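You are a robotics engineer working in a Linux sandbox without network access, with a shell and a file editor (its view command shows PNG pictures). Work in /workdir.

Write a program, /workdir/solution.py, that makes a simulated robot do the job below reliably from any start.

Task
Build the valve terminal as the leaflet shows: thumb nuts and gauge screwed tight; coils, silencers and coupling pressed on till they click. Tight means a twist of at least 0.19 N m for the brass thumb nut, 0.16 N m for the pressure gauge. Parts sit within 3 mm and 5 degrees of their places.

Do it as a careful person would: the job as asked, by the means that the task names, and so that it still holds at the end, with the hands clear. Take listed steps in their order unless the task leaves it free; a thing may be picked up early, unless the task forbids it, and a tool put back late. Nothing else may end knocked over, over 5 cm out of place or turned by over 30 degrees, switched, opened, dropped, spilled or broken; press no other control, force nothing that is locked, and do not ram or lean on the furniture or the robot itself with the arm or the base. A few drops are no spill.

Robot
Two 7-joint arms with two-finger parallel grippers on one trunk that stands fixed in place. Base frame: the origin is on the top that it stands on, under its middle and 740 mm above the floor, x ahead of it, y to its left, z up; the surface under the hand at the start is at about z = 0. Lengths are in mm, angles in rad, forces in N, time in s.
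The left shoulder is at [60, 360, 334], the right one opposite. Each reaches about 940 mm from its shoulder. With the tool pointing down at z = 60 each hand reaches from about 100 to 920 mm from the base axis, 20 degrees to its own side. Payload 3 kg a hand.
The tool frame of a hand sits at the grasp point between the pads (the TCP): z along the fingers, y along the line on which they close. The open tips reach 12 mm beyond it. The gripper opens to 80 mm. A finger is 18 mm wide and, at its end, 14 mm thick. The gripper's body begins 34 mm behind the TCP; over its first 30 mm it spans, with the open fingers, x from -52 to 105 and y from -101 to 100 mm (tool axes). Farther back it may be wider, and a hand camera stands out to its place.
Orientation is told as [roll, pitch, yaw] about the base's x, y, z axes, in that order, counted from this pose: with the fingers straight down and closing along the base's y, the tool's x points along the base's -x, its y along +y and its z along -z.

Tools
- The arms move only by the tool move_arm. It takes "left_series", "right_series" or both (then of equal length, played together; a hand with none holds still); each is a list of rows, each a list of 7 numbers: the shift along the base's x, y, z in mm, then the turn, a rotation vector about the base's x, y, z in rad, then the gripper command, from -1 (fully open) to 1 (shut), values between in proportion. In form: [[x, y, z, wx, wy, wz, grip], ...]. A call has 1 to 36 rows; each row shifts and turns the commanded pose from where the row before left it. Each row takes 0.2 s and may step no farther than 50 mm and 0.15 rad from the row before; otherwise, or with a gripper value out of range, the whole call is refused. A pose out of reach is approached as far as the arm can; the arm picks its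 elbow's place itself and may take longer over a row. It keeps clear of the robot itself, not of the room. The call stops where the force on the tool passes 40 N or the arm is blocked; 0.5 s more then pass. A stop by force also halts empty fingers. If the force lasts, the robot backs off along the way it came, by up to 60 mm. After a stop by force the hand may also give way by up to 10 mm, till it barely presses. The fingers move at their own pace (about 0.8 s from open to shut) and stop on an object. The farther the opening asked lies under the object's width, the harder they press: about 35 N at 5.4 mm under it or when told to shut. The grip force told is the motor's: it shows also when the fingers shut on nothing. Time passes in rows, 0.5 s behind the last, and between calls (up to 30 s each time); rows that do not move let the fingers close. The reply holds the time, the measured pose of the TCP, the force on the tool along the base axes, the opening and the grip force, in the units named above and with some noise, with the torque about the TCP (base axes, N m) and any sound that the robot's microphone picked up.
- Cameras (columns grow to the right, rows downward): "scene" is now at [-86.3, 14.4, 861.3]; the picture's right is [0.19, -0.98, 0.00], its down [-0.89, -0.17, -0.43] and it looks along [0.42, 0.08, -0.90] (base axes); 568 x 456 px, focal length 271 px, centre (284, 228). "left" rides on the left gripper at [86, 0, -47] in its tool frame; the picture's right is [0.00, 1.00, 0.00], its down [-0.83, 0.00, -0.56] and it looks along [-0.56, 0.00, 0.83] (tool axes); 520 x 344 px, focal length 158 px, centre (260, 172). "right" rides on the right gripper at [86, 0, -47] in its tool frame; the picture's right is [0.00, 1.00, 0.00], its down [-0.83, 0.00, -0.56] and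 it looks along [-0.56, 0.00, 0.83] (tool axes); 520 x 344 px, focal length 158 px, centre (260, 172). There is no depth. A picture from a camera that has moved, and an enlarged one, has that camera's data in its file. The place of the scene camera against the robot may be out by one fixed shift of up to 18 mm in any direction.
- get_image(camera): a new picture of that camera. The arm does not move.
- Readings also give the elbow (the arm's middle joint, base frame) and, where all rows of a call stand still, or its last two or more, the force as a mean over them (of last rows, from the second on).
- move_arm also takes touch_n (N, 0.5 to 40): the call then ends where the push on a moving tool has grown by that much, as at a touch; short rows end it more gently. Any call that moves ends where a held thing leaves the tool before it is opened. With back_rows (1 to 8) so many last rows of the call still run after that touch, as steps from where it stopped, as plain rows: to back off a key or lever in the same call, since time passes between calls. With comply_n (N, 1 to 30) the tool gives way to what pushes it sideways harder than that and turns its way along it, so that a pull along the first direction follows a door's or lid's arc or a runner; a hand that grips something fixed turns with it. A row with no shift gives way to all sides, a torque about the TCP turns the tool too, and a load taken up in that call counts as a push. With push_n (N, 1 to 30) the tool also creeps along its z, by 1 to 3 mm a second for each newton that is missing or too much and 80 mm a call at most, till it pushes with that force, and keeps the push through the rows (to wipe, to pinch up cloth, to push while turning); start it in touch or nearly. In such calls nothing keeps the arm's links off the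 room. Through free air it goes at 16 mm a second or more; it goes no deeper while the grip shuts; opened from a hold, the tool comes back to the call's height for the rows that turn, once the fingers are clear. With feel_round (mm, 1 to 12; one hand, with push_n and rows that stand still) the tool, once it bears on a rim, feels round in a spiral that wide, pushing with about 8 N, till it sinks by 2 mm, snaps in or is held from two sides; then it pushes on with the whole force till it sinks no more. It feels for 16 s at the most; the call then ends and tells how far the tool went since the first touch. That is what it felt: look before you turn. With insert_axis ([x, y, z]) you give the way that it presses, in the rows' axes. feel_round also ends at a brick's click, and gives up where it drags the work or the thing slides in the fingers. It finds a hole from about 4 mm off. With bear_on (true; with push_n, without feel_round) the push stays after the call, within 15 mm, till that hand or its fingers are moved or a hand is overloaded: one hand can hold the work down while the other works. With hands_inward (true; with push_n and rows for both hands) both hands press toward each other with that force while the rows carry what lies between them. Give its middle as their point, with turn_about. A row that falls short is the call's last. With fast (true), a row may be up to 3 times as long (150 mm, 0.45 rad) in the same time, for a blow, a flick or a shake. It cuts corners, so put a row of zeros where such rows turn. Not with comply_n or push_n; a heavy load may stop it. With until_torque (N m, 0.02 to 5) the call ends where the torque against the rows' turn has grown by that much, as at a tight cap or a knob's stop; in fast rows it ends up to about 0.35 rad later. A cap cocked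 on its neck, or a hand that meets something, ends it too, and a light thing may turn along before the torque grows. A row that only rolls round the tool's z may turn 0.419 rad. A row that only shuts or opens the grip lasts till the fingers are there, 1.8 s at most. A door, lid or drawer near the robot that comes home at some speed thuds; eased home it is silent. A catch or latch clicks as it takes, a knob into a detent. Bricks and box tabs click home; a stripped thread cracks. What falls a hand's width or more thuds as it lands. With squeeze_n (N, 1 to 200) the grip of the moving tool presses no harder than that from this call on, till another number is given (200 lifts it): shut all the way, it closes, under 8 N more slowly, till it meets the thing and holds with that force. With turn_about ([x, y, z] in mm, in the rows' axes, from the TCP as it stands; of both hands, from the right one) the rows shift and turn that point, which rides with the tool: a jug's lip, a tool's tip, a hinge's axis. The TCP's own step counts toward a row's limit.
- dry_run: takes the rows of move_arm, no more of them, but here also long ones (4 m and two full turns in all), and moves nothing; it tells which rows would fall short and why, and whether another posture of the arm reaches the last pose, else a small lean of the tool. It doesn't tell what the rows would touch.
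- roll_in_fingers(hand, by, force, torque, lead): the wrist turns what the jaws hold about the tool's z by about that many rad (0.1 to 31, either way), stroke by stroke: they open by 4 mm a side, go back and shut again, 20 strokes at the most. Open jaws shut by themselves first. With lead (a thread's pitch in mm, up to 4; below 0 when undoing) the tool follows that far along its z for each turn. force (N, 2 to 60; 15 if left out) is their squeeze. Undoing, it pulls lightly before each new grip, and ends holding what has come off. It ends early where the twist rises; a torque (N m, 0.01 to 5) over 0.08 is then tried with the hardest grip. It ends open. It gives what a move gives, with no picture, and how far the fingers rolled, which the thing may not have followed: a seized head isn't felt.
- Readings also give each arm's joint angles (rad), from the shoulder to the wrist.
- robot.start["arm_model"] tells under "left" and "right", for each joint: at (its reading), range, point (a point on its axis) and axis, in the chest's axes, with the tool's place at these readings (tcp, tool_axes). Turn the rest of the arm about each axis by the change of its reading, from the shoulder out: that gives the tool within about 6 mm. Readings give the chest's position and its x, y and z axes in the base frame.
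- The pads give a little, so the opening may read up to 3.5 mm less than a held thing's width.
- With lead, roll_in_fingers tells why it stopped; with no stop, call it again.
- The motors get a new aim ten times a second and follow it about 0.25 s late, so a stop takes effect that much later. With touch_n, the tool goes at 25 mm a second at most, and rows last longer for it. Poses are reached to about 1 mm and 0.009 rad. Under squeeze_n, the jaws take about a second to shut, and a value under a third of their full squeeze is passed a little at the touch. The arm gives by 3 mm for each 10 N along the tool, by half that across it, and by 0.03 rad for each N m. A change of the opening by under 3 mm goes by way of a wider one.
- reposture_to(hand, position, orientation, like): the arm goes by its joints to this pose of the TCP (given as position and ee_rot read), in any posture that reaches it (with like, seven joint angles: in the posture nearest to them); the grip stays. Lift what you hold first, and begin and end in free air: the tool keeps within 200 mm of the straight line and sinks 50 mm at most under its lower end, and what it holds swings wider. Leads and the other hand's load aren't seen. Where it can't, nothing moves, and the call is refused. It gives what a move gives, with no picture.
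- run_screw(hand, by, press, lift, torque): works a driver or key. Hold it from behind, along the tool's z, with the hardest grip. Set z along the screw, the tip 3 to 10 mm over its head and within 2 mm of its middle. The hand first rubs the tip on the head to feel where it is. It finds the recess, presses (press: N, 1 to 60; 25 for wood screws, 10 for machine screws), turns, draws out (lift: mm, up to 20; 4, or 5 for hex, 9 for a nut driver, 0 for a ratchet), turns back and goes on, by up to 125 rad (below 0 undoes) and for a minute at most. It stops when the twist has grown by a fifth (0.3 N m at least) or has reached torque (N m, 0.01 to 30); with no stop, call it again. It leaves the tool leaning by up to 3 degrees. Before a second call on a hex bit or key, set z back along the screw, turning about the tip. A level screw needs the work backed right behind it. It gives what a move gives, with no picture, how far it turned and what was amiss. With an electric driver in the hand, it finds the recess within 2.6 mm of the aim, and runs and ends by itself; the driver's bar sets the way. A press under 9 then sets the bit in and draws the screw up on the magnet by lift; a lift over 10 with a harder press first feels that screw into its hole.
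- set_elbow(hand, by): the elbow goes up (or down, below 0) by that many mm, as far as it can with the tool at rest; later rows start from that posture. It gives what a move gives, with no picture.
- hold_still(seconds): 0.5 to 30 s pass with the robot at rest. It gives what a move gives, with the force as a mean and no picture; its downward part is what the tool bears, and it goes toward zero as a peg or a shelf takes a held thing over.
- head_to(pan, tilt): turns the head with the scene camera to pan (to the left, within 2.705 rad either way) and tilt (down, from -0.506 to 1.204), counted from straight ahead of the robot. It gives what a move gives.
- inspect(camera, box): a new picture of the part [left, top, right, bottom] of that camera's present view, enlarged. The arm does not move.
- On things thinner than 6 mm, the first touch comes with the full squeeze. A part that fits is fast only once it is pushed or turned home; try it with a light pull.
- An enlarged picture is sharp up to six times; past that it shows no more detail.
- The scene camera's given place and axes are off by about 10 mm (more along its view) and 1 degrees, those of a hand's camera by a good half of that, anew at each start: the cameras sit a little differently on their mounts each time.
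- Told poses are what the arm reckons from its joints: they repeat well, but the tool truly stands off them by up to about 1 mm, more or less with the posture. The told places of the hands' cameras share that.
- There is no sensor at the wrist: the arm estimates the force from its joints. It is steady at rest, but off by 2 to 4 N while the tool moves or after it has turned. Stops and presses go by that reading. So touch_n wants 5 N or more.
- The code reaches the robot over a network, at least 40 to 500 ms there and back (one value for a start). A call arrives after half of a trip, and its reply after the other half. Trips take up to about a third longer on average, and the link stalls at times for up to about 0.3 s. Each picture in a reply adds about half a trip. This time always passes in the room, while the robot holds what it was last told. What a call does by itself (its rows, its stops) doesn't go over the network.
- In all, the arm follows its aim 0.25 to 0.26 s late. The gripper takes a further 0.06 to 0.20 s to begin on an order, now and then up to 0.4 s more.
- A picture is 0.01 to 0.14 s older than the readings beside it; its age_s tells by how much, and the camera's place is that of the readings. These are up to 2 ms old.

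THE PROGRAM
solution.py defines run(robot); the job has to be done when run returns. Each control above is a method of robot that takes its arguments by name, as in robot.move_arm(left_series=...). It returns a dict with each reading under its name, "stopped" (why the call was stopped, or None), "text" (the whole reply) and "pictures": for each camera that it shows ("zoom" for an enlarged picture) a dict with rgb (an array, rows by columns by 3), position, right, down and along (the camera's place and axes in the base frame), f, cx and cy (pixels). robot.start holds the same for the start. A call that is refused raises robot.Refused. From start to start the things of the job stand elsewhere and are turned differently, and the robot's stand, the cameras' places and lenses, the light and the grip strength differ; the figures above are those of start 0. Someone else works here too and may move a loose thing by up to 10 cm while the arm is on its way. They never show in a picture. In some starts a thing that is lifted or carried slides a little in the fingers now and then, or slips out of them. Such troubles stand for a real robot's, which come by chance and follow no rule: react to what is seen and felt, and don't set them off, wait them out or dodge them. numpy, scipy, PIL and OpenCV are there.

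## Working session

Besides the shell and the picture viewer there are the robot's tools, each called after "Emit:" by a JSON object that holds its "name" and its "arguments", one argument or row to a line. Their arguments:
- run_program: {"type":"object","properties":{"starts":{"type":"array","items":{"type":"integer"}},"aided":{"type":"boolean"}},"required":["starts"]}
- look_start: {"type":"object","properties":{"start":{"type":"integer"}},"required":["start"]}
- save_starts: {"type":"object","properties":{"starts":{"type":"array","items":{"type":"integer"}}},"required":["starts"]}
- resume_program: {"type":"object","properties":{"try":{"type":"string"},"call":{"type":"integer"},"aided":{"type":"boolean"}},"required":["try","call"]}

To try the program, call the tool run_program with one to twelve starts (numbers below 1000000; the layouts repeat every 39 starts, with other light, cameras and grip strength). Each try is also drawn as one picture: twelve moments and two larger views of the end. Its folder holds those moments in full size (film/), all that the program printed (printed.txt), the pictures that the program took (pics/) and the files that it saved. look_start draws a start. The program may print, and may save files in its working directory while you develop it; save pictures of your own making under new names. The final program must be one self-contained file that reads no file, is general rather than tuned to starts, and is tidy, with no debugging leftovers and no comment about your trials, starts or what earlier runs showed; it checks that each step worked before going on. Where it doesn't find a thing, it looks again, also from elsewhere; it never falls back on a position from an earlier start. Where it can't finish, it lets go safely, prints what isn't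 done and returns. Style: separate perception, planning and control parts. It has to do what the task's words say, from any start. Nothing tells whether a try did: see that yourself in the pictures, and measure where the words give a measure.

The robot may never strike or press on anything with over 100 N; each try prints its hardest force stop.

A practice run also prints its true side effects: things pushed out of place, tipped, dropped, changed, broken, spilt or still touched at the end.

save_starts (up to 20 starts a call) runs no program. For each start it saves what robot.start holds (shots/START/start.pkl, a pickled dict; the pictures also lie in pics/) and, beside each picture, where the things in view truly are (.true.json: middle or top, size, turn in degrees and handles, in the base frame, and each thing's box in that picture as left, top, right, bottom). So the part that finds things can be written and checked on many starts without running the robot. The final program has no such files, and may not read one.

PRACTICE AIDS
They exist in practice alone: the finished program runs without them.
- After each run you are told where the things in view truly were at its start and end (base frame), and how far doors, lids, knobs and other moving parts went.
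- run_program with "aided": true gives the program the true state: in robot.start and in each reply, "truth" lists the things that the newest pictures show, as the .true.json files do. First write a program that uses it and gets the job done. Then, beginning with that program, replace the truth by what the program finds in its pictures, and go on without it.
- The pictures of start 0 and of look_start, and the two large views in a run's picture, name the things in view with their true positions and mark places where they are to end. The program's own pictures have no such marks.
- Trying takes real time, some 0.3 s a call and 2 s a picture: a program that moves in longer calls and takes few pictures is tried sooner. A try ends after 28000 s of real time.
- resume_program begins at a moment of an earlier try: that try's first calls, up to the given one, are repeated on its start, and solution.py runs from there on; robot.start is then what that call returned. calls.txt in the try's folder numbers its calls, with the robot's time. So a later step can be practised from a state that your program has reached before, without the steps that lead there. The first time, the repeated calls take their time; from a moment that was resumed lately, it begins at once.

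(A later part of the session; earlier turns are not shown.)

View /workdir/runs/045_start121/film.png

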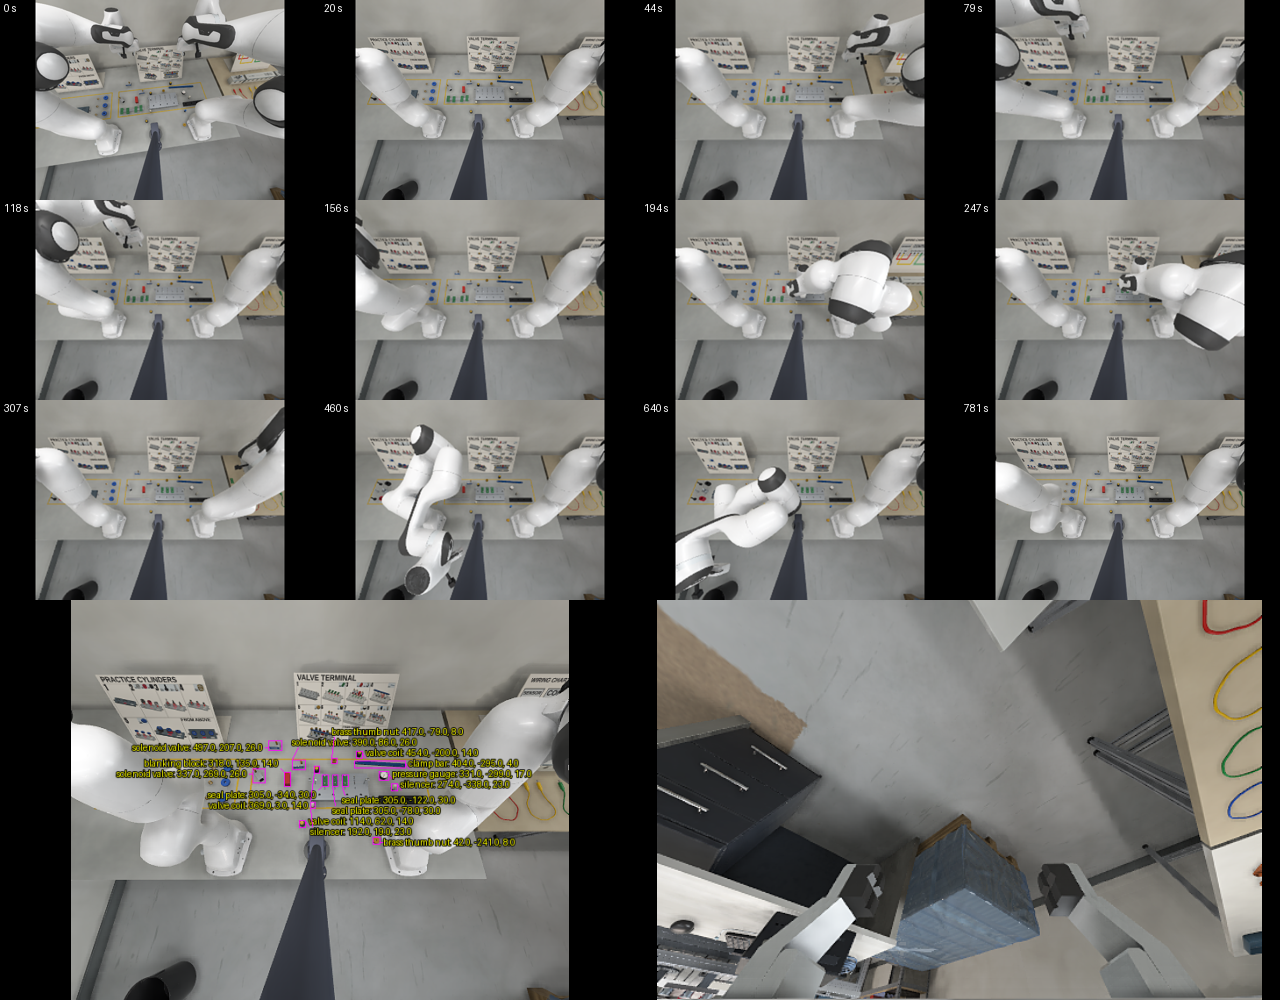

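```bash
cd /workdir && cat src/d_planning.py
```

```text
# ======================================================================================================================
# Planning
# ======================================================================================================================

SIDES = {"right": -1, "left": 1}
SHOULDERS = {side: np.array([60.0, 360 * sign, 334]) for side, sign in SIDES.items()}
JOINT_LOW = np.array([-2.862, -1.728, -2.862, 0.47, -2.862, -0.576, -3.648])
JOINT_HIGH = np.array([2.862, 1.728, 2.862, 3.0, 2.862, 3.124, 2.077])
# Out at the side and back, where an arm is least in the way of the other one and of the scene camera.
PARKED = np.array([-2.6, -0.3, 0.3, 2.4, 0.1, 1.04, -0.06])
UPPER_ARM, FOREARM, WRIST = np.array([82.5, 0, 316]), np.array([-82.5, 0, 384]), np.array([-88.0, 0, 207])
# Balls that fill the links of the right arm: the joint in whose frame each is given, its middle and its radius.
LINK_BALLS = np.array(
    [(0, 0, y, z, 56) for y, z in ((0, -150), (-15, -110), (-40, -65), (-74, 0), (-20, 0))]
    + [(1, 0, y, z, 56) for y, z in ((20, 0), (74, 0), (40, 65), (15, 110), (0, 150), (0, 195), (0, 235))]
    + [(2, 40, 25, 275, 56), (2, 82, 55, 316, 57), (3, 0, -55, 0, 57), (3, 0, 0, 0, 55), (3, -42, -25, 42, 56)]
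    + [(4, 0, *ball) for ball in ((0, -300, 56), (0, -260, 56), (0, -215, 56), (45, -175, 42), (80, -125, 28),
                                  (88, -85, 28), (90, -45, 34), (84, 0, 45), (45, 0, 45))]
    + [(5, 0, -8, 0, 50), (5, -45, 0, 0, 48)] + [(5, -88, 0, z, 45) for z in (-36, 0, 45, 85)], float)
PILLARS = (((60, -360), 74), ((60, 360), 74), ((0, 0), 50))  # where the arms' columns and the mast stand; their radii
BERTH, GRAZE = 23.0, 3.0  # the distance that the robot keeps between its own parts, and how much of it it may give up
CLEAR_HEIGHT = 102.0  # above everything on the manifold and round it
TURNINGS = ((0, 1), (0.4, 1), (0, 0.6))  # the shares of a way during which the tool may turn
LEANS = (0.3, -0.3, 0.6, -0.52, -0.61, 0.78, 0.88, 0.93, 0.98, 1.05)
DODGES = ((0.25, 0), (-0.25, 0), (0.45, 0), (-0.45, 0), (0, 6), (0, -6))
RANDOM = np.random.default_rng(0)
PUT_ON, RUN_DOWN, TIGHTEN = "put on", "run down", "tighten"


def agenda():
    """The work in its order. One nut alone would lever the bar up, so it is tightened only when both are down."""
    first_nut, second_nut = (step for step in STEPS if step.part is NUT)
    for step in STEPS:
        yield PUT_ON, step
        if step is first_nut:
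            yield RUN_DOWN, step
        elif step.part.thread:
            yield from ((TIGHTEN, each) for each in ((step, first_nut, step) if step is second_nut else (step,)))


def tool_pose(position, heading, lean=0.0):
    """The tool pointing down, its camera looking toward the heading; with a lean its body goes that way."""
    return pose(position, (0, 0, heading)) @ pose(turn=(0, lean + PI, 0))


def heading_of(tool):
    return bearing(tool[:3, 1]) - PI / 2


def about(axis, angles):
    """Rotation matrices about y (axis 1) or z (axis 2)."""
    first, second = (axis + 1) % 3, (axis + 2) % 3
    matrix = np.zeros((*np.shape(angles), 3, 3))
    matrix[..., axis, axis] = 1
    matrix[..., first, first] = matrix[..., second, second] = np.cos(angles)
    matrix[..., second, first] = np.sin(angles)
    matrix[..., first, second] = -matrix[..., second, first]
    return matrix


def rod(start, end, radius):
    """A cylinder between two points, as solids and their pose."""
    way = unit(end - start)
    turn = unit(np.cross((0, 0, 1), way) + 1e-7) * angle_between(way, (0, 0, 1))
    return [cylinder(radius, (0, norm(end - start)))], pose(start, turn)


# The fixed parts of the robot, with the berth that it keeps from them.
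MAST = [rod(np.zeros(3), np.array([-160.0, 0, 835]), 18 + BERTH),
        ([cylinder(50, (0, 88)), box((-110, 70), (-28, 28), (88, 108))], pose())]
COLUMNS = [([cylinder(80 + BERTH, (0, 160)), cylinder(56 + BERTH, (0, 410)), box((-177, 0), (-93, 93), (0, 123))],
            pose(shoulder * (1, 1, 0))) for shoulder in SHOULDERS.values()]


def trunk_gap(points, radii=0.0):
    """How much nearer some points, or balls round them, may come to the fixed parts of the robot."""
    if np.min(points[:, 0] - radii) > 200:
        return np.inf
    return min((gaps(solids, carried(inv(frame), points)) - radii).min() for solids, frame in MAST + COLUMNS)


def elbow_height(joints):
    """How far the elbow is over the shoulder."""
    return np.cos(joints[..., 1]) * UPPER_ARM[2] - np.sin(joints[..., 1]) * np.cos(joints[..., 2]) * UPPER_ARM[0]


def awkwardness(joints):
    """It grows as joints near their stops, as the arm twists, as the elbow drops, and as the arm stretches."""
    return (2 * np.maximum(0.5 - np.minimum(joints - JOINT_LOW, JOINT_HIGH - joints), 0).sum(-1)
            + np.abs(joints) @ (0.05, 0, 0.2, 0, 0.5, 0, 0.1) + np.maximum(150 - elbow_height(joints), 0) / 60
            + 3 * np.maximum(1.2 - joints[..., 3], 0))


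# Poses of the tool along a way, and the joint angles at each.
Trace = namedtuple("Trace", "tools postures")


class Kinematics:
    """The links of one arm. The left one is the right one's mirror image."""

    def __init__(self, side):
        self.side, self.shoulder = side, SHOULDERS[side]
        self.mirror = np.diag([1.0, -SIDES[side], 1])

    def frames(self, joints):
        """The axes of each joint's frame, which are mirrored in the left arm, and their origins."""
        turns = self.mirror @ list(itertools.accumulate(map(about, (2, 1) * 4, joints), np.matmul))
        elbow = self.shoulder + turns[2] @ UPPER_ARM
        wrist = elbow + turns[3] @ FOREARM
        return turns, np.array([self.shoulder] * 3 + [elbow, wrist, wrist, wrist + turns[5] @ WRIST])

    def chain(self, joints):
        """The tool's pose, and a point on each joint's axis and that axis."""
        turns, points = self.frames(joints)
        tool = pose(points[6])
        tool[:3, :3] = turns[6] @ self.mirror
        return tool, points, turns[range(7), :, (2, 1, 2, 1, 2, 1, 2)] * self.mirror[1, 1]

    def balls(self, joints):
        """The balls that fill the links, and then points all over the gripper: middle and radius of each."""
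        turns, points = self.frames(joints)
        joint = LINK_BALLS[:, 0].astype(int)
        links = points[joint] + np.einsum("nij,nj->ni", turns[joint], LINK_BALLS[:, 1:4])
        gripper = points[6] + GRIPPER_POINTS @ turns[6].T
        return np.c_[links, LINK_BALLS[:, 4]], np.c_[gripper, np.zeros(len(gripper))]

    def screens(self, joints):
        """The links as they stand in a camera's way."""
        tool, points, axes = self.chain(joints)
        shoulder, elbow, wrist = points[2:5]
        foot = shoulder * (1, 1, 0)
        return [rod(foot, shoulder, 76), ([box((-160, 25), (-92, 92), (0, 12))], pose(foot)),
                rod(shoulder - 135 * axes[1], shoulder + 135 * axes[1], 66), rod(shoulder, elbow, 90),
                rod(elbow - 115 * axes[3], elbow + 115 * axes[3], 66), rod(elbow, wrist, 95),
                rod(wrist, carried(tool, (0, 0, -207)), 70)]

    def elbow_room(self, joints):
        """How much nearer the arm may come to the trunk, to the other arm when that is parked, and to itself."""
        links, gripper = self.balls(joints)
        outer = np.vstack([links[14:], gripper])
        pairs = (outer, PARKED_BESIDE[self.side]), (outer[7:], links[:12]), (gripper, links[12:24])
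        return min(trunk_gap(outer[:, :3], outer[:, 3]),
                   *((cdist(a[:, :3], b[:, :3]) - a[:, 3:] - b[:, 3]).min() - BERTH for a, b in pairs))

    def postures(self, tool):
        """Joint angles that give a pose, and how awkward each posture is; the easiest first."""
        last = np.arange(JOINT_LOW[6], JOINT_HIGH[6], 0.04)
        hand = self.mirror @ tool[:3, :3] @ self.mirror @ about(2, -last)
        wrist = self.mirror @ (tool[:3, 3] - self.shoulder) - hand @ WRIST
        upper, fore = norm(UPPER_ARM), norm(FOREARM)
        bends = np.arctan2(UPPER_ARM[0], UPPER_ARM[2]) - np.arctan2(FOREARM[0], FOREARM[2])
        found = []
        with np.errstate(invalid="ignore"):
            q4 = np.arccos((np.sum(wrist ** 2, 1) - upper ** 2 - fore ** 2) / (2 * upper * fore)) + bends
            in_forearm, in_hand = FOREARM + about(1, -q4) @ UPPER_ARM, np.einsum("nij,ni->nj", hand, wrist)
            spread = np.arccos(in_forearm[:, 2] / np.hypot(in_hand[:, 0], in_hand[:, 2]))
            for wrist_sign in (1, -1):
                q6 = wrapped(wrist_sign * spread - np.arctan2(in_hand[:, 0], in_hand[:, 2]))
                q5 = wrapped(bearing(in_forearm.T) - bearing(np.einsum("nij,nj->in", about(1, q6), in_hand)))
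                arm = hand @ about(1, -q6) @ about(2, -q5) @ about(1, -q4)
                for sign in (1, -1):
                    found.append(np.c_[bearing(sign * arm[:, :, 2].T), sign * np.arccos(arm[:, 2, 2]),
                                       np.arctan2(sign * arm[:, 2, 1], -sign * arm[:, 2, 0]), q4, q5, q6, last]
                                 [wrist[:, 2] > -200])
            joints = np.vstack(found)
            joints = joints[(np.minimum(joints - JOINT_LOW, JOINT_HIGH - joints).min(1) > 0.08)
                            & (elbow_height(joints) > -40)]
        costs = awkwardness(joints)
        return joints[np.argsort(costs)], np.sort(costs)

    def strain(self, tool):
        """How awkward the easiest posture is at a pose, and how near that lies to either arm's column."""
        crowding = max(320 - norm(tool[:2, 3] - self.shoulder[:2] * (1, -1)), 0) / 40
        cramping = 2 * ramp(self.polar(tool)[0], 350, 320)
        return min(self.postures(raised(tool, 20) if cramping else tool)[1], default=np.inf) + crowding + cramping

    def solve(self, joints, goal):
        """The posture that gives a pose with the least motion of the joints. None if the arm falls short."""
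        low, high = JOINT_LOW + 0.02, JOINT_HIGH - 0.02
        before = np.inf
        for _ in range(30):
            tool, points, axes = self.chain(joints)
            shift, turn = difference(tool, goal)
            miss = np.r_[shift / 300, turn]
            if norm(miss) < 0.005:
                return joints
            if norm(miss) > 0.97 * before:
                break
            before = norm(miss)
            slopes, free = np.vstack([np.cross(axes, tool[:3, 3] - points).T / 300, axes.T]), np.ones(7, bool)
            for _ in range(2):
                step = (slopes * free).T @ np.linalg.solve(slopes * free @ slopes.T + 1e-3 * np.eye(6), miss)
                free &= ((joints > low) | (step > 0)) & ((joints < high) | (step < 0))
            joints = np.clip(joints + step / max(1, np.abs(step).max() / 0.15), low, high)
        return None

    def trace(self, joints, tools, load, then=()):
        """The poses as the arm can follow them, and go straight on through those that come then. None if it can't.

        Near its column the elbow and the wrist come to their stops. The tool is leaned as far as it takes to spare
        them, without hanging lower for it, except at the poses that come then.
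        """
        stages, lean, traced = [(tool, 0.6) for tool in tools], 0.0, Trace([], [])
        least = min(self.elbow_room(joints) - 1, -GRAZE)
        for start, end in zip([tools[-1], *then], then):
            stages += [(tool, 0.6) for tool in between(start, end)[:-1]] + [(end, 0)]
        for tool, give in stages:
            axis, spare = self.chain(joints)[2][5], 0.09 if give else 0.04
            for lean in np.arange(max(lean - 0.12, 0), give, 0.06) if give else (0,):
                goal = lifted(moved(tool, turn=lean * axis), load, lowest(tool, load)) if lean else tool
                found = self.solve(joints, goal)
                if found is not None and min(JOINT_HIGH[3] - found[3], found[5] - JOINT_LOW[5]) > spare:
                    break
            else:
                return None
            if self.elbow_room(found) < least:
                return None
            joints = found
            traced.tools.append(goal)
            traced.postures.append(joints)
        return traced

    def arrivals(self, joints, goal, then, load):
        """Unlike postures at the goal from which the arm gets on through the poses that come then, the best first."""
        first, tried = (then or [goal])[0], []
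        postures, costs = self.postures(first)
        postures = postures[np.argsort(costs + 0.1 * norm(postures - joints, axis=1))]
        elbow_room = functools.cache(lambda k: self.elbow_room(postures[k]))
        for least, (k, posture) in itertools.product((14, 2, 1 - GRAZE), enumerate(postures)):
            if all(norm(posture - other) > 0.7 for other in tried) and elbow_room(k) > least:
                tried.append(posture)
                upward = self.trace(posture, between(first, goal, 30), load)
                if upward and self.trace(upward.postures[-1], upward.tools[-1:], load, then):
                    yield upward.postures[-1]

    def polar(self, tool):
        """Radius and bearing of the tool about the arm's column."""
        offset = tool[:2, 3] - self.shoulder[:2]
        return norm(offset), bearing(offset)

    def place(self, radius, azimuth, z):
        return self.shoulder * (1, 1, 0) + radius * level(azimuth) + (0, 0, z)


PARKED_BESIDE = {side: Kinematics(other).balls(PARKED)[0][:17] for side, other in itertools.permutations(SIDES)}


class Room:
    """What the hand has to keep clear of: the table, the robot's pillars and the given things."""

    def __init__(self, things):
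        self.points = np.vstack([thing.points() for thing in things] + [np.zeros((0, 3))])

    def near(self, point, radius, above=-1.0):
        room = Room([])
        room.points = self.points[(norm(self.points[:, :2] - point[:2], axis=1) < radius) & (self.points[:, 2] > above)]
        return room

    def gap(self, solids, frame):
        """The distance of solids from the things, counted up to 30 mm."""
        points = carried(inv(frame), self.points)
        low = np.min([solid.middle - solid.half for solid in solids], 0) - 30
        high = np.max([solid.middle + solid.half for solid in solids], 0) + 30
        return gaps(solids, points[((points > low) & (points < high)).all(1)]).min(initial=30.0)

    def clearance(self, tool, opening, load=None):
        """The distance of the hand, and of the load that it holds, from the things.

        It is below zero also where they are in the table or too near the robot.
        """
        body, tips = carried(tool, HAND_POINTS), carried(tool, finger_corners(opening))
        spare = trunk_gap(np.vstack([body, tips]))
        if min(body[:, 2].min() - 1, tips[:, 2].min(), spare - 0.8) < 0.7:
            return -1.0
        clearance = self.gap(HAND_BODY + fingers(opening), tool)
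        if load:
            clearance = min(clearance, self.gap(load.kind.solids, tool @ load.pose))
            spare = min(spare, trunk_gap(carried(tool, load.points()[::7])) + BERTH / 2)
< truncated lines 279-493 >
...sh=False).x
        yield Grasp(placed(*best), width, width, as_held(thing, placed(*best)), 12)


def visit(room, tool, width, plays):
    """How the hand best stands at a pose, with one of the given plays between each pad and the thing."""
    best = Visit(np.inf, tool, width)
    for play in plays:
        clearance = room.clearance(tool, width + 2 * play)
        cost = max(10 - clearance, 0) ** 2 / 8 + (plays[0] - play) / 3
        if clearance > 1.0 and cost < best.cost:
            best = Visit(cost, tool, width + 2 * play)
        if clearance > 10:
            break
    return best


def corrected(pick, change):
    """The pose of a visit after a small change, or after as much of it as keeps the hand clear of the robot."""
    tools = between(pick.tool, change @ pick.tool, 0.3)
    return next((tool for tool in reversed(tools) if Room([]).clearance(tool, pick.opening) > 0), pick.tool)


def seatings(room, seat, grasp):
    """The ways in which the hand can stand with its load on the seat, or on the beginning of its thread."""
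    part, slant = grasp.load.kind, skew(grasp.load)
    if slant > (1.1 if part.clicks or part.thread else 0.3):
        return []
    room = room.near(seat[:3, 3], 300, above=MANIFOLD_TOP + 1 if slant < 0.15 or part is PLATE else -1.0)
    return [visit(room, raised(seat, part.thread) @ spin(angle) @ inv(grasp.load.pose), grasp.width, (7, 4, 2.5))
            for angle in np.arange(0, 2 * PI - 0.01, part.period or PI / 8)]


def restings(grasp, rest):
    """Poses of the tool, over the origin, in which it sets its load down in a way of resting, or all but does."""
    load, hand = grasp.load, np.vstack([HAND_POINTS, finger_corners(grasp.width)])
    for twist in (0, PI)[:1 if load.kind.period > PI else 2]:
        exact = rest @ spin(twist) @ inv(load.pose)
        lean = np.arctan2(exact[2, 0], -exact[2, 2])
        if abs(exact[2, 1]) > 0.1:
            continue
        for short in (0, 0.07, 0.14, 0.21):
            tool = exact @ pose(turn=(0, -np.sign(lean) * short, 0))
            tool = raised(tool, 0.3 - carried(tool, load.points())[:, 2].min())
            lift = max(1 - carried(tool, hand)[:, 2].min(), 3 - carried(tool, HAND_POINTS)[:, 2].min(), 0)
            if lift < 3:
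                yield moved(tool, (*-carried(tool, load.middle)[:2], lift))
                break


def lookouts(arm, point, heading, room):
    """Poses from which the hand's camera looks at a point on the table, the handiest first."""
    options = []
    for way, (back, height) in itertools.product(np.arange(12) * PI / 6, ((20, 150), (110, 170), (200, 220))):
        tool = tool_pose((*(point - back * level(way))[:2], height), way)
        cost = arm.strain(tool) + 0.5 * abs(wrapped(way - heading)) + back / 70
        eye = carried(tool, (86, 0, -47))
        sight = eye + np.linspace(0, 0.8, 12)[:, None] * (point - eye)
        if cost < np.inf and all(norm(sight[:, :2] - place, axis=1).min() > radius + 10 for place, radius in PILLARS):
            options.append((cost, tool))
    for cost, tool in sorted(options, key=lambda option: option[0]):
        if room.is_free([tool], 80, None, margin=20):
            yield cost, tool


def blind_spot(unseen, manifold):
    """The middle of the largest patch among the unseen spots on which a part could stand. None if there is none."""
    for place, radius in PILLARS:
        unseen = unseen[norm(unseen[:, :2] - place, axis=1) > radius + 15]
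    if not len(unseen):
        return None
    company = KDTree(unseen).query_ball_point(unseen, 100, return_length=True)
    best = np.argmax(company * np.exp(-norm((unseen - manifold[:3, 3]) / (250, 450, 1), axis=1) ** 2))
    return unseen[best] if company[best] > 2 else None


def calibration_poses(arm, manifold):
    """Poses that differ in place, height and heading, and in which the hand's camera sees the manifold."""
    radius, azimuth = arm.polar(manifold)
    middle = arm.place(np.clip(radius, 350, 640), azimuth, 0)
    return [tool_pose(middle + carried(spin(azimuth), offset), azimuth + turn)
            for offset, turn in (((0, 70, 210), -0.3), ((20, 50, 130), -0.9), ((-10, 0, 125), 0),
                                 ((20, -50, 130), 0.9), ((0, -70, 210), 0.3))]


# A way to get a thing: with which arm, how the hand stands for it, and either its grasp or by how much it is dragged.
Plan = namedtuple("Plan", "cost side thing pick grasp drag", defaults=[None] * 5)
# A way to turn a part on its seat: with which arm, from which pose of the tool, with which opening, by which angle.
Stroke = namedtuple("Stroke", "cost side tool opening angle")


class Planner:
    """Chooses how things are taken and left. It shuns the poses at which something has gone wrong before."""

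    DETOUR = 9.0  # the cost of setting a thing down and taking it anew
    # The kinds of grasps that are tried in turn, and the cost under which a plan is good enough to try no more.
    CHOICES = ((lambda room, thing: grasps(thing), DETOUR),
               (lambda room, thing: grasps(thing, LEANS), 2.5 * DETOUR),
               (lambda room, thing: grasps(thing, (0, *LEANS), DODGES), 3 * DETOUR),
               (roomiest_grasps, np.inf))

    def __init__(self, bench):
        self.bench, self.setbacks, self.detours, self.reach = bench, [], [], {}
        self.arms = {side: Kinematics(side) for side in bench.frames}

    def room(self, without=None):
        return Room([thing for thing in self.bench.things() if thing is not without])

    def misgiving(self, side, tool):
        offsets = [difference(other, tool) for each, other in self.setbacks if each == side]
        turns = np.array([norm(turn) for shift, turn in offsets if norm(shift) < 20])
        return len(turns) + 2 * np.sum(turns < 0.45) ** 2 + 2 * np.sum(turns < 0.04)

    def is_urgent(self, thing):
        """Whether a part lies on the manifold, or where the growing terminal would later keep the hand from it."""
        if thing.middle[2] > MANIFOLD_TOP + 1:
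            return True
        last = max(step.number for step in STEPS if step.part is thing.kind)
        terminal = [Thing(step.part, self.bench.frame @ step.seat) for step in STEPS[:last]]
        failures = sum(norm(tool[:2, 3] - thing.middle[:2]) < 30 for _, tool in self.setbacks)
        if last <= len(self.bench.seated) or failures > 4 or distance(thing.points()[::9], terminal) > 120:
            return False
        room = Room(self.bench.fixed + terminal).near(thing.middle, 320)
        return all(visit(room, each.tool, each.width, (5,)).cost > 5 for each in grasps(thing))

    def attainable(self, side, tool):
        """Whether an arm can come down to a pose from above, which near the robot is not a matter of course."""
        if all(norm(tool[:2, 3] - place) > radius + 275 for place, radius in PILLARS):
            return True
        key = (side, *np.round(tool[:3, 3] / 8), *np.round(tool[:3, 2], 1), *np.round(2 * tool[:2, 1]))
        if key not in self.reach:
            self.reach[key] = any(map(len, self.arms[side].arrivals(PARKED, lifted(tool), [tool], None)))
        return self.reach[key]

    def effort(self, side, each):
        """The cost of a visit for one arm."""
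        return each.cost + (each.cost < np.inf and self.arms[side].strain(each.tool) + self.misgiving(side, each.tool))

    def easiest(self, side, visits):
        """The visit that suits an arm best, with the arm's effort as its cost."""
        best = Visit(np.inf, None, None)
        for each in sorted(visits, key=lambda each: each.cost):
            if each.cost >= best.cost:
                break
            cost = self.effort(side, each)
            if cost < best.cost and self.attainable(side, each.tool):
                best = each._replace(cost=cost)
        return best

    def seating(self, side, step, grasp):
        return self.easiest(side, seatings(self.room(), self.bench.seat(step, side), grasp))

    def stroke(self, step, busy):
        """The best way to turn the part of a step about its thread. None if there is none."""
        part, strokes, notch = step.part, [], PI / 16
        room = Room([Thing(thing.kind, raised(thing.pose, 4 * (thing in self.bench.loose)))
                     for thing in self.bench.things() if thing is not self.bench.on_seat(step)])
        for (side, arm), play in itertools.product(self.arms.items(), (4, 2.5)):
            place, opening = carried(self.bench.seat(step, side), (0, 0, part.holds[0][1])), part.widths[1] + 2 * play
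            near, tools = room.near(place, 300, MANIFOLD_TOP + 1), [tool_pose(place, k * notch) for k in range(32)]
            barred = np.array([k * notch for k, tool in enumerate(tools) if near.clearance(tool, opening) < 1.5])
            for middle in tools:
                for joints, strain in itertools.islice(zip(*arm.postures(middle)), 1):
                    free = np.abs(wrapped(barred - heading_of(middle))).min(initial=PI) - notch
                    half = min(free, joints[6] - JOINT_LOW[6] - 0.4, JOINT_HIGH[6] - joints[6] - 0.4, 2.2)
                    if half > 0.15:
                        start = moved(middle, turn=(0, 0, half))
                        cost = strain + part.thread / half - play / 3 + (side != busy) + self.misgiving(side, start)
                        strokes.append(Stroke(cost, side, start, opening, 2 * half))
        return min(strokes, key=lambda stroke: stroke.cost, default=None)

    def clearings(self, side):
        """Free places that suit this arm and the one nearest to the manifold, after a detour both; the best first."""
        outward = np.abs(carried(inv(self.bench.frame), self.bench.spots) - WORK_AREA.middle) - WORK_AREA.half
        spots = self.bench.spots[self.bench.seen & (outward[:, :2].max(1) < -110)]
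        others = np.vstack([self.room().points[::3], self.bench.spots[~self.bench.seen]])
        costs = np.maximum(110 - KDTree(others[:, :2]).query(spots[:, :2])[0], 0) / 12
        for each in self.arms if self.detours else (side, next(iter(self.arms))):
            costs += np.maximum(np.abs(norm(spots[:, :2] - SHOULDERS[each][:2], axis=1) - 480) - 100, 0) / 50
        costs += np.maximum(170 - spots[:, 0], 0) / 10
        chosen = []
        for spot in spots[np.argsort(costs)[:150]]:
            if all(norm(spot - other) > 60 for other in chosen):
                chosen.append(spot)
        return chosen[:4]

    def righting(self, side, room, thing):
        """The cost of leaving a thing other than upright: it tips over, or has to be taken again from its top."""
        rest = thing.settled()
        tool = tool_pose((*rest.middle[:2], 30), bearing(rest.pose[:3, 2]), 1.0)
        return (25 * abs(rest.tilt() - thing.tilt()) + 6 * rest.tilt()
                + (rest.tilt() > 1.2 and min(self.effort(side, visit(room, tool, 56, (9,))), 10)))

    def resting(self, side, grasp):
        """How the hand best sets its load down in a free place, as nearly upright as it can."""
        room, part, visits = self.room(), grasp.load.kind, []
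        ways = [tool for rest in part.rests for tool in restings(grasp, rest)]
        for spot in self.clearings(side):
            near = room.near(spot, 300)
            for tool, angle in itertools.product(ways, np.arange(8) * PI / 4):
                each = visit(near, pose(spot, (0, 0, angle)) @ tool, grasp.width, (8,))
                if each.cost < np.inf:
                    left = Thing(part, each.tool @ grasp.load.pose)
                    visits.append(each._replace(cost=each.cost + self.righting(side, near, left)))
        return self.easiest(side, visits)

    def picks(self, things, grasps_of, busy):
        """The ways to take up one of the things, the cheapest first. Changing from the busy arm costs something."""
        plans = []
        for thing in things:
            room = self.room(without=thing).near(thing.middle, 320)
            for grasp in grasps_of(room, thing):
                pick = visit(room, grasp.tool, grasp.span, (9, 5, 2.5))
                cost = 3 * (1 - thing.match) + grasp.cost
                plans += [Plan(cost + self.effort(side, pick) + 1.5 * (side != busy), side, thing, pick, grasp)
                          for side in self.arms]
        return sorted(plans, key=lambda plan: plan.cost)

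    def plan(self, step, things, busy):
        """The best way to take up one of the things: to seat it, else to set it down better. None if there is none."""
        best, endings, detour = Plan(np.inf), {}, self.DETOUR * (1 + self.detours.count(step.part))
        for grasps_of, enough in self.CHOICES:
            for plan in self.picks(things, grasps_of, busy):
                if plan.cost >= best.cost:
                    break
                if not self.attainable(plan.side, plan.pick.tool):
                    continue
                key = (plan.side, plan.thing.kind, *np.round(plan.grasp.load.pose.ravel(), 1))
                if key not in endings:
                    cost = self.seating(plan.side, step, plan.grasp).cost if plan.thing.kind is step.part else np.inf
                    endings[key] = cost if cost < np.inf else detour + self.resting(plan.side, plan.grasp).cost
                cost = plan.cost + endings[key] + 3 * skew(plan.grasp.load)
                if cost < best.cost:
                    best = plan._replace(cost=cost)
            if best.cost < enough:
                break
        return best if best.thing else None

    def drag(self, things):
        """The best way to drag a flat thing under the fingertips to where it can be taken. None if there is none."""
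        plans = []
        for thing, side in itertools.product([thing for thing in things if thing.kind in (BAR, PLATE)], (-1, 1)):
            room, part = self.room(without=thing).near(thing.middle, 400), thing.kind
            tool = tool_pose(thing.middle + (0, 0, part.size[2] / 2 + TIP), bearing(thing.pose[:3, 0]) + side * PI / 2)
            pick, margin = Visit(0, tool, min(part.size[0] - 30, 40)), min(room.gap(part.solids, thing.pose), 5) - 0.5
            for way in map(level, np.arange(12) * PI / 6):
                for length in range(0, 130, 8):
                    there = Thing(part, moved(thing.pose, length * way))
                    if room.gap(part.solids, there.pose) < margin or room.clearance(moved(tool, length * way),
                                                                                    pick.opening) < 1.5:
                        break
                    cost = length / 30 + min(visit(room, each.tool, each.width, (9, 5)).cost + each.cost
                                             for each in grasps(there))
                    plans += [Plan(cost + self.effort(side, pick), side, thing, pick, drag=length * way)
                              for side in self.arms if cost < np.inf]
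        return min([plan for plan in plans if plan.cost < np.inf], key=lambda plan: plan.cost, default=None)
```

```bash
cd /workdir && cat src/e_control.py
```

```text
# ======================================================================================================================
# Control
# ======================================================================================================================

class Mishap(Exception):
    """Something did not go as it was meant to."""


class OutOfReach(Mishap):
    """An arm cannot get to a pose, though it touches nothing."""


class Camera:
    """One of the robot's cameras. Its correction leads from the pose that it tells to its true one."""

    def __init__(self, robot, name):
        picture = robot.start["pictures"][name]
        self.robot, self.name, self.correction = robot, name, np.eye(4)
        self.focal, self.centre = picture["f"], np.array([picture["cx"], picture["cy"]])
        self.size = np.array(np.shape(picture["rgb"])[1::-1])

    def views(self, told, points, zoom, screens):
        """Pictures, enlarged about so many times or more, that together show the points."""
        local = carried(inv(told @ self.correction), points)
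        pixels = np.clip(self.centre + self.focal * local[:, :2] / np.maximum(local[:, 2:], 1), 0, self.size)
        low, span = pixels.min(0), np.ptp(pixels, axis=0)
        counts = np.maximum(np.ceil(span * zoom / self.size), 1).astype(int)
        half = self.size * np.clip(np.max((span / counts + 4) / self.size), 1 / 6, 1) / 2
        views = []
        for index in np.ndindex(*counts):
            middle = np.clip(low + (np.array(index) + 0.5) * span / counts, half, self.size - half)
            reply = self.robot.inspect(camera=self.name, box=[round(x) for x in (*(middle - half), *(middle + half))])
            views.append(View(reply["pictures"]["zoom"], self.correction, screens))
        return views


class Arm:
    """One arm with its gripper and its camera."""

    NOTCH = np.array([1, 1, 1, 0.0087, 0.0087, 0.0087])  # the finest shifts and turns that the arm makes

    def __init__(self, robot, side):
        self.robot, self.side, self.links, self.camera = robot, side, Kinematics(side), Camera(robot, side)
        self.read(robot.start)
        self.mount = inv(self.tool) @ camera_pose(robot.start["pictures"][side])
        self.aim, self.asked, self.grasp = self.tool, 80.0, None

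    @property
    def load(self):
        return self.grasp.load if self.grasp else None

    def read(self, reply):
        turn = Rotation.from_euler("xyz", reply[self.side + "_ee_rot"]).as_rotvec()
        self.tool = pose(reply[self.side + "_position"], turn) @ tool_pose((0, 0, 0), 0)
        self.joints, self.opening = np.array(reply[self.side + "_joint angles"]), reply[self.side + "_opening"]
        return reply

    def look(self, points, zoom=1.0):
        screens = [(fingers(self.opening) + HAND_BODY[:1], self.tool)]
        return self.camera.views(self.tool @ self.mount, points, zoom, screens)

    def rows(self, tools, openings=()):
        """The rows that lead through the poses, rounded as the robot does, but so that the errors don't add up."""
        totals = np.cumsum([np.concatenate(difference(a, b)) for a, b in zip([self.aim, *tools], tools)], 0)
        steps = np.diff(np.c_[totals[:, :3].round(1), totals[:, 3:].round(3)], axis=0, prepend=0)
        return np.c_[steps, 1 - np.r_[openings, [self.asked] * (len(tools) - len(openings))] / 40].tolist()

    def play(self, tools, openings=(), **options):
        """One call of move_arm. Its rows count from the aim, the pose that was last commanded."""
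        reply = self.read(self.robot.move_arm(**{self.side + "_series": self.rows(tools, openings)}, **options))
        self.aim = self.tool if reply["stopped"] or "push_n" in options else tools[-1]
        return reply

    def follow(self, tools, **options):
        """Goes through closely spaced poses in free air, where the tool stays within a notch of its aim."""
        while tools:
            tools = [each for a, b in zip([self.aim, *tools], tools) for each in between(a, b, 49, 0.147)]
            chunk, tools = tools[:36], tools[36:]
            reply = self.play(chunk, **options)
            shift, turn = difference(self.tool, chunk[-1])
            self.check(reply["stopped"])
            self.aim = moved(self.tool, *np.clip([*shift, *turn], -self.NOTCH, self.NOTCH).reshape(2, 3))
            if norm(shift) > 12 or norm(turn) > 0.06:
                raise OutOfReach(f"the {self.side} arm fell short of {chunk[-1][:3, 3].round()}")

    def check(self, stopped):
        if stopped:
            raise Mishap(f"the {self.side} arm was stopped: {stopped}")

    def move(self, *goals):
        """Goes straight through poses in free air, leaning the tool where the arm needs that."""
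        tools = through(self.aim, goals, 30)
        traced = self.links.trace(self.joints, tools, self.load)
        self.follow(traced.tools if traced else tools)

    def settle(self, goal, point=(0, 0, 0)):
        """Goes to a pose slowly, and then notch by notch till a point in the tool's frame is as near as can be.

        It stops at a touch. That also clears the reading of the force of the error that it gathers on long ways.
        """
        self.follow(between(self.aim, goal, 4), touch_n=8)
        for _ in range(3):
            miss = np.r_[carried(goal, point) - carried(self.tool, point), difference(self.tool, goal)[1]] / self.NOTCH
            steps = np.where(np.abs(miss) > 0.64, np.round(miss) + 0.15 * np.sign(miss), 0) * self.NOTCH
            if not steps.any():
                break
            self.follow([moved(self.tool, steps[:3], steps[3:])], touch_n=8)

    def rise(self, height=CLEAR_HEIGHT):
        """Goes straight up, gently at first, till it clears a height or as far as it can."""
        goal = lifted(self.aim, self.load, height)
        way = goal[2, 3] - self.aim[2, 3]
        if way > 8:
            with contextlib.suppress(OutOfReach):
                self.move(*(raised(self.aim, step) for step in (4, 15) if step < way), goal)

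    def grip(self, opening):
        """Opens or shuts the fingers. A stop by force halts them, so they are told again after one."""
        self.asked = min(opening, 80.0)
        for _ in range(3):
            if not self.play([self.aim])["stopped"]:
                break

    def holds(self):
        return self.grasp is not None and -3.5 < self.opening - self.grasp.width < 2.5

    def take(self, grasp):
        self.grip(0)
        self.grasp = grasp
        if not self.holds():
            raise Mishap(f"the fingers closed to {self.opening} mm instead of {grasp.width} mm")

    def release(self, opening):
        self.grasp = None
        self.grip(opening)

    def press(self, force, seconds, **options):
        """Presses straight down with a force, creeping on till it meets something. Tells whether it clicked."""
        standing = [self.aim] * min(int(seconds / 0.2) + 1, 36)
        text = self.play(standing, push_n=force, insert_axis=[0, 0, -1], **options)["text"]
        return any(line.startswith("heard") and ("snap" in line or "click" in line) for line in text.splitlines())

    def rolled(self, angle, sink=0.0, pace=0.41):
        count = int(abs(angle) / pace) + 1
        return [moved(self.aim, (0, 0, -sink * k / count), (0, 0, angle * k / count)) for k in range(1, count + 1)]

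    def screw(self, angle, sink):
        """Turns what the fingers hold down its thread."""
        self.check(self.play(self.rolled(-angle, sink))["stopped"])

    def meets(self, torque):
        """Whether a slow turn meets a torque at once. Over a longer turn the arm's reading wanders too much to tell."""
        before = heading_of(self.tool)
        stopped = self.play(self.rolled(-0.179, pace=0.03), until_torque=torque)["stopped"]
        if stopped and "torque" not in stopped:
            self.check(stopped)
        return bool(stopped) and wrapped(before - heading_of(self.tool)) < 0.13

    def regrip(self, goal, opening):
        """Opens the fingers, turns the tool back to a pose against the way of screwing, and shuts them."""
        self.asked = 0.0
        tools = [self.aim, *self.rolled(wrapped(heading_of(goal) - heading_of(self.aim) - 2) + 2), goal]
        self.check(self.play([*tools, goal], [opening] * len(tools))["stopped"])

    def reaches(self, tools):
        samples = [tools[k] for k in np.unique(np.linspace(0, len(tools) - 1, 36).round().astype(int))]
        try:
            return "every row is in reach" in self.robot.dry_run(**{self.side + "_series": self.rows(samples)})["text"]
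        except self.robot.Refused:
            return False

    def swing(self, goal, room, then):
        """Goes to a pose by rows, if there is a free way from the present posture. Tells whether it did."""
        ways = routes(self.links, self.joints, self.tool, goal, then, room, max(self.opening, self.asked), self.load)
        for tools, onward in itertools.islice(ways, 3):
            if self.reaches(tools + onward):
                with contextlib.suppress(OutOfReach):
                    self.follow(tools)
                    return True
                break
        return False

    def hop(self, start, end, splits=3):
        """Goes by the joints from one posture to a near one, in ever shorter hops where the robot finds no way."""
        tool = self.links.chain(end)[0] @ tool_pose((0, 0, 0), 0)
        angles = Rotation.from_matrix(tool[:3, :3]).as_euler("xyz")
        try:
            reply = self.read(self.robot.reposture_to(hand=self.side, position=tool[:3, 3].tolist(),
                                                      orientation=angles.tolist(), like=end.tolist()))
        except self.robot.Refused:
            middle = (start + end) / 2
            return splits > 0 and self.hop(start, middle, splits - 1) and self.hop(middle, end, splits - 1)
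        self.aim = self.tool
        self.check(reply["stopped"])
        return True

    def reposture(self, joints, room):
        """Goes to a posture by the joints, if there is a free way. Tells whether it did."""
        for _ in range(2):
            way = joint_route(self.links, self.joints, joints, room, self.opening, self.load)
            if not way:
                break
            if all(map(self.hop, [self.joints, *way], way)):
                return True
        return False

    def gets_to(self, goal, room, then=()):
        """Tries to go to a pose in free air, in a posture from which it gets on through the poses that come then."""
        self.rise()
        nearby = abs(self.links.polar(goal)[1] - self.links.polar(self.tool)[1]) < 1.6
        if nearby and lowest(self.tool, self.load) > CLEAR_HEIGHT - 12 and self.swing(goal, room, then):
            return True
        return any(self.reposture(joints, room) and self.swing(goal, room, then)
                   for joints in itertools.islice(self.links.arrivals(self.joints, goal, then, self.load), 4))

    def travel(self, goal, room, then):
        if not self.gets_to(goal, room, then):
            raise OutOfReach(f"the {self.side} arm finds no way to {goal[:3, 3].round()}")

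    def park(self, room):
        self.rise()
        if not self.reposture(PARKED, room):
            self.travel(self.links.chain(PARKED)[0], room, ())
```

```bash
cd /workdir && sed -n 276,420p src/d_planning.py
```

```text
        if load:
            clearance = min(clearance, self.gap(load.kind.solids, tool @ load.pose))
            spare = min(spare, trunk_gap(carried(tool, load.points()[::7])) + BERTH / 2)
        return min(clearance, spare / 2 + 3) if spare > 1.5 else -1.0

    def is_free(self, tools, opening, load, margin=8.0):
        return all(self.near(tool[:3, 3], 330, 60).clearance(tool, opening, load) > margin for tool in tools)

    def heights(self):
        return KDTree(self.points[self.points[:, 2] > CLEAR_HEIGHT])

    def leeway(self, arm, postures):
        """The least distance of an arm's links from the tall things, counted up to 15 mm."""
        balls = np.vstack([arm.balls(joints)[0] for joints in postures])
        return min((self.heights.query(balls[:, :3], distance_upper_bound=75)[0] - balls[:, 3]).min(), 15)


def extent(load):
    """Points all over the open hand and its load, in the tool's frame."""
    return np.vstack([HAND_POINTS, OPEN_FINGERS] + ([load.points()] if load else []))


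def lowest(tool, load):
    return carried(tool, extent(load))[:, 2].min()


def lifted(tool, load=None, height=CLEAR_HEIGHT):
    """The pose straight above at which the hand and its load hang no lower than a height."""
    return raised(tool, max(height - lowest(tool, load), 0))


def through(start, tools, step=45.0):
    """Closely spaced poses on the straight ways from the start through some poses."""
    return [each for a, b in zip([start, *tools], tools) for each in between(a, b, step)]


def route(arm, start, goal, turn, bulge=0.0, rise=0.0, turning=(0, 1)):
    """Poses that swing round the arm's column from start to goal while the tool turns about the vertical.

    The way bulges outward and rises by so much in its middle; the tool turns during the given share of it.
    """
    (first, begin), (last, end) = arm.polar(start), arm.polar(goal)
    leaning = difference(start, moved(goal, turn=(0, 0, -turn)))[1]
    length = np.hypot((end - begin) * max(first, last), last - first) + abs(goal[2, 3] - start[2, 3])
    count = int(max((length + 3 * abs(bulge) + 3 * rise) / 45,
                    (abs(turn) + norm(leaning)) / 0.14 / (turning[1] - turning[0]))) + 1
    tools = []
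    for share in np.arange(1, count + 1) / count:
        hump, turned = min(3 * share, 1, 3 - 3 * share), ramp(share, *turning)
        tool = spin(turn * turned) @ pose(turn=leaning * turned) @ start
        tool[:3, 3] = arm.place(first + (last - first) * share + bulge * hump, begin + (end - begin) * share,
                                start[2, 3] + (goal[2, 3] - start[2, 3]) * share + rise * hump)
        tools.append(tool)
    return tools


def routes(arm, joints, start, goal, then, room, opening, load):
    """Free ways to the goal that the arm can follow from its posture, each with the way on through what comes then."""
    shortest, tolerable = wrapped(heading_of(goal) - heading_of(start)), arm.strain(goal) + 2
    leeway = room.leeway(arm, [joints]) - 3
    for turn in (shortest, shortest - np.copysign(2 * PI, shortest)):
        ways = (route(arm, start, goal, turn, bulge, rise, turning)
                for rise in (0, 130) for bulge in (0, -70, 70, -150, 150) for turning in TURNINGS)
        for tools in itertools.islice((way for way in ways if room.is_free(way[:-1], opening, load)), 4):
            traced = arm.trace(joints, tools, load, then)
            if not traced or awkwardness(traced.postures[len(tools) - 1]) >= tolerable:
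                continue
            leaned = [each for tool, each in zip(tools[:-1], traced.tools) if each is not tool]
            if room.is_free(leaned, opening, load, 4) and room.leeway(arm, traced.postures) > leeway:
                yield traced.tools[:len(tools)], traced.tools[len(tools):]


def joint_route(arm, start, end, room, opening, load):
    """Postures through which the joints can go evenly from one posture to another. None if no free way is found.

    Branches are grown at random from both ends until two of them can be joined.
    """
    ends = [arm.chain(joints)[0] for joints in (start, end)]
    floor = min(70, *(lowest(tool, load) - 1 for tool in ends))
    margin = np.clip(min(room.clearance(tool, opening, load) for tool in ends) - 2, 0, 12)
    least = min(10, *(arm.elbow_room(joints) - 1 for joints in (start, end)))
    reach, tall = max(560, *(arm.polar(tool)[0] + 30 for tool in ends)), room.near(arm.shoulder, 1000, 100)
    leeway = room.leeway(arm, (start, end)) - 3

    def is_free(joints):
        tool, (_, _, shoulder, elbow, wrist, _, _), _ = arm.chain(joints)
        if (lowest(tool, load) < floor or arm.polar(tool)[0] > reach or tool[2, 3] > 650
                or min(elbow[2], wrist[2]) < 150):
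            return False
        solids, frame = rod(shoulder, elbow, 70)
        return (gaps(solids, carried(inv(frame) @ tool, extent(load))).min() > 0
                and arm.elbow_room(joints) > least
                and room.near(tool[:3, 3], 330, floor - 15).clearance(tool, opening, load) > margin
                and tall.gap(*rod(elbow, wrist, 70)) > 0 and room.leeway(arm, [joints]) > leeway)

    def steps(a, b, size):
        return list(np.linspace(a, b, int(np.abs(b - a).max() / size) + 2)[1:])

    def joined(a, b):
        postures = steps(a, b, 0.06 if floor == 70 else 0.015)
        return all(map(is_free, postures[::-5] + postures))

    def nearest(tree, joints):
        return min(tree, key=lambda branch: norm(branch[-1] - joints))

    trees = [[start]], [[end]]
    for attempt in range(400):
        target = RANDOM.uniform(JOINT_LOW + 0.15, JOINT_HIGH - 0.15) if attempt else start
        branch = nearest(trees[attempt % 2], target)
        tip = branch[-1] + unit(target - branch[-1]) * RANDOM.uniform(0.2, 1)
        if joined(branch[-1], tip):
            trees[attempt % 2].append(branch + [tip])
            first, second = (nearest(tree, tip) for tree in trees)
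            if joined(first[-1], second[-1]):
                way, rest = [start], first[1:] + second[::-1]
                while rest:
                    skip = next(k for k in reversed(range(len(rest))) if k == 0 or joined(way[-1], rest[k]))
                    way, rest = way + steps(way[-1], rest[skip], 1.0), rest[skip + 1:]
                return way[1:]
    return None


def drawn_in(arm, tool, radius):
    """The tool shifted toward the arm's column till it is within a radius of it."""
    present, azimuth = arm.polar(tool)
    return moved(tool, min(radius - present, 0) * level(azimuth))


# A way to hold a thing: the tool's pose, the width that the fingers have to span and the one that they close to, the
# thing in the tool's frame, and its cost.
Grasp = namedtuple("Grasp", "tool span width load cost")
# A pose of the tool at which it takes or leaves a thing, the opening of the fingers there, and the cost of both.
Visit = namedtuple("Visit", "cost tool opening")


def as_held(thing, tool):
    """The thing in the tool's frame. A round thing's own turn tells nothing, so it is laid square to the tool."""
    frame = inv(tool) @ thing.pose
    if thing.kind.period == 0:
        frame = frame @ spin(bearing(frame[0 if abs(frame[1, 2]) > 0.7 else 1, :2]) - PI / 2)
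    return Thing(thing.kind, frame, thing.match)


def squared(load):
```

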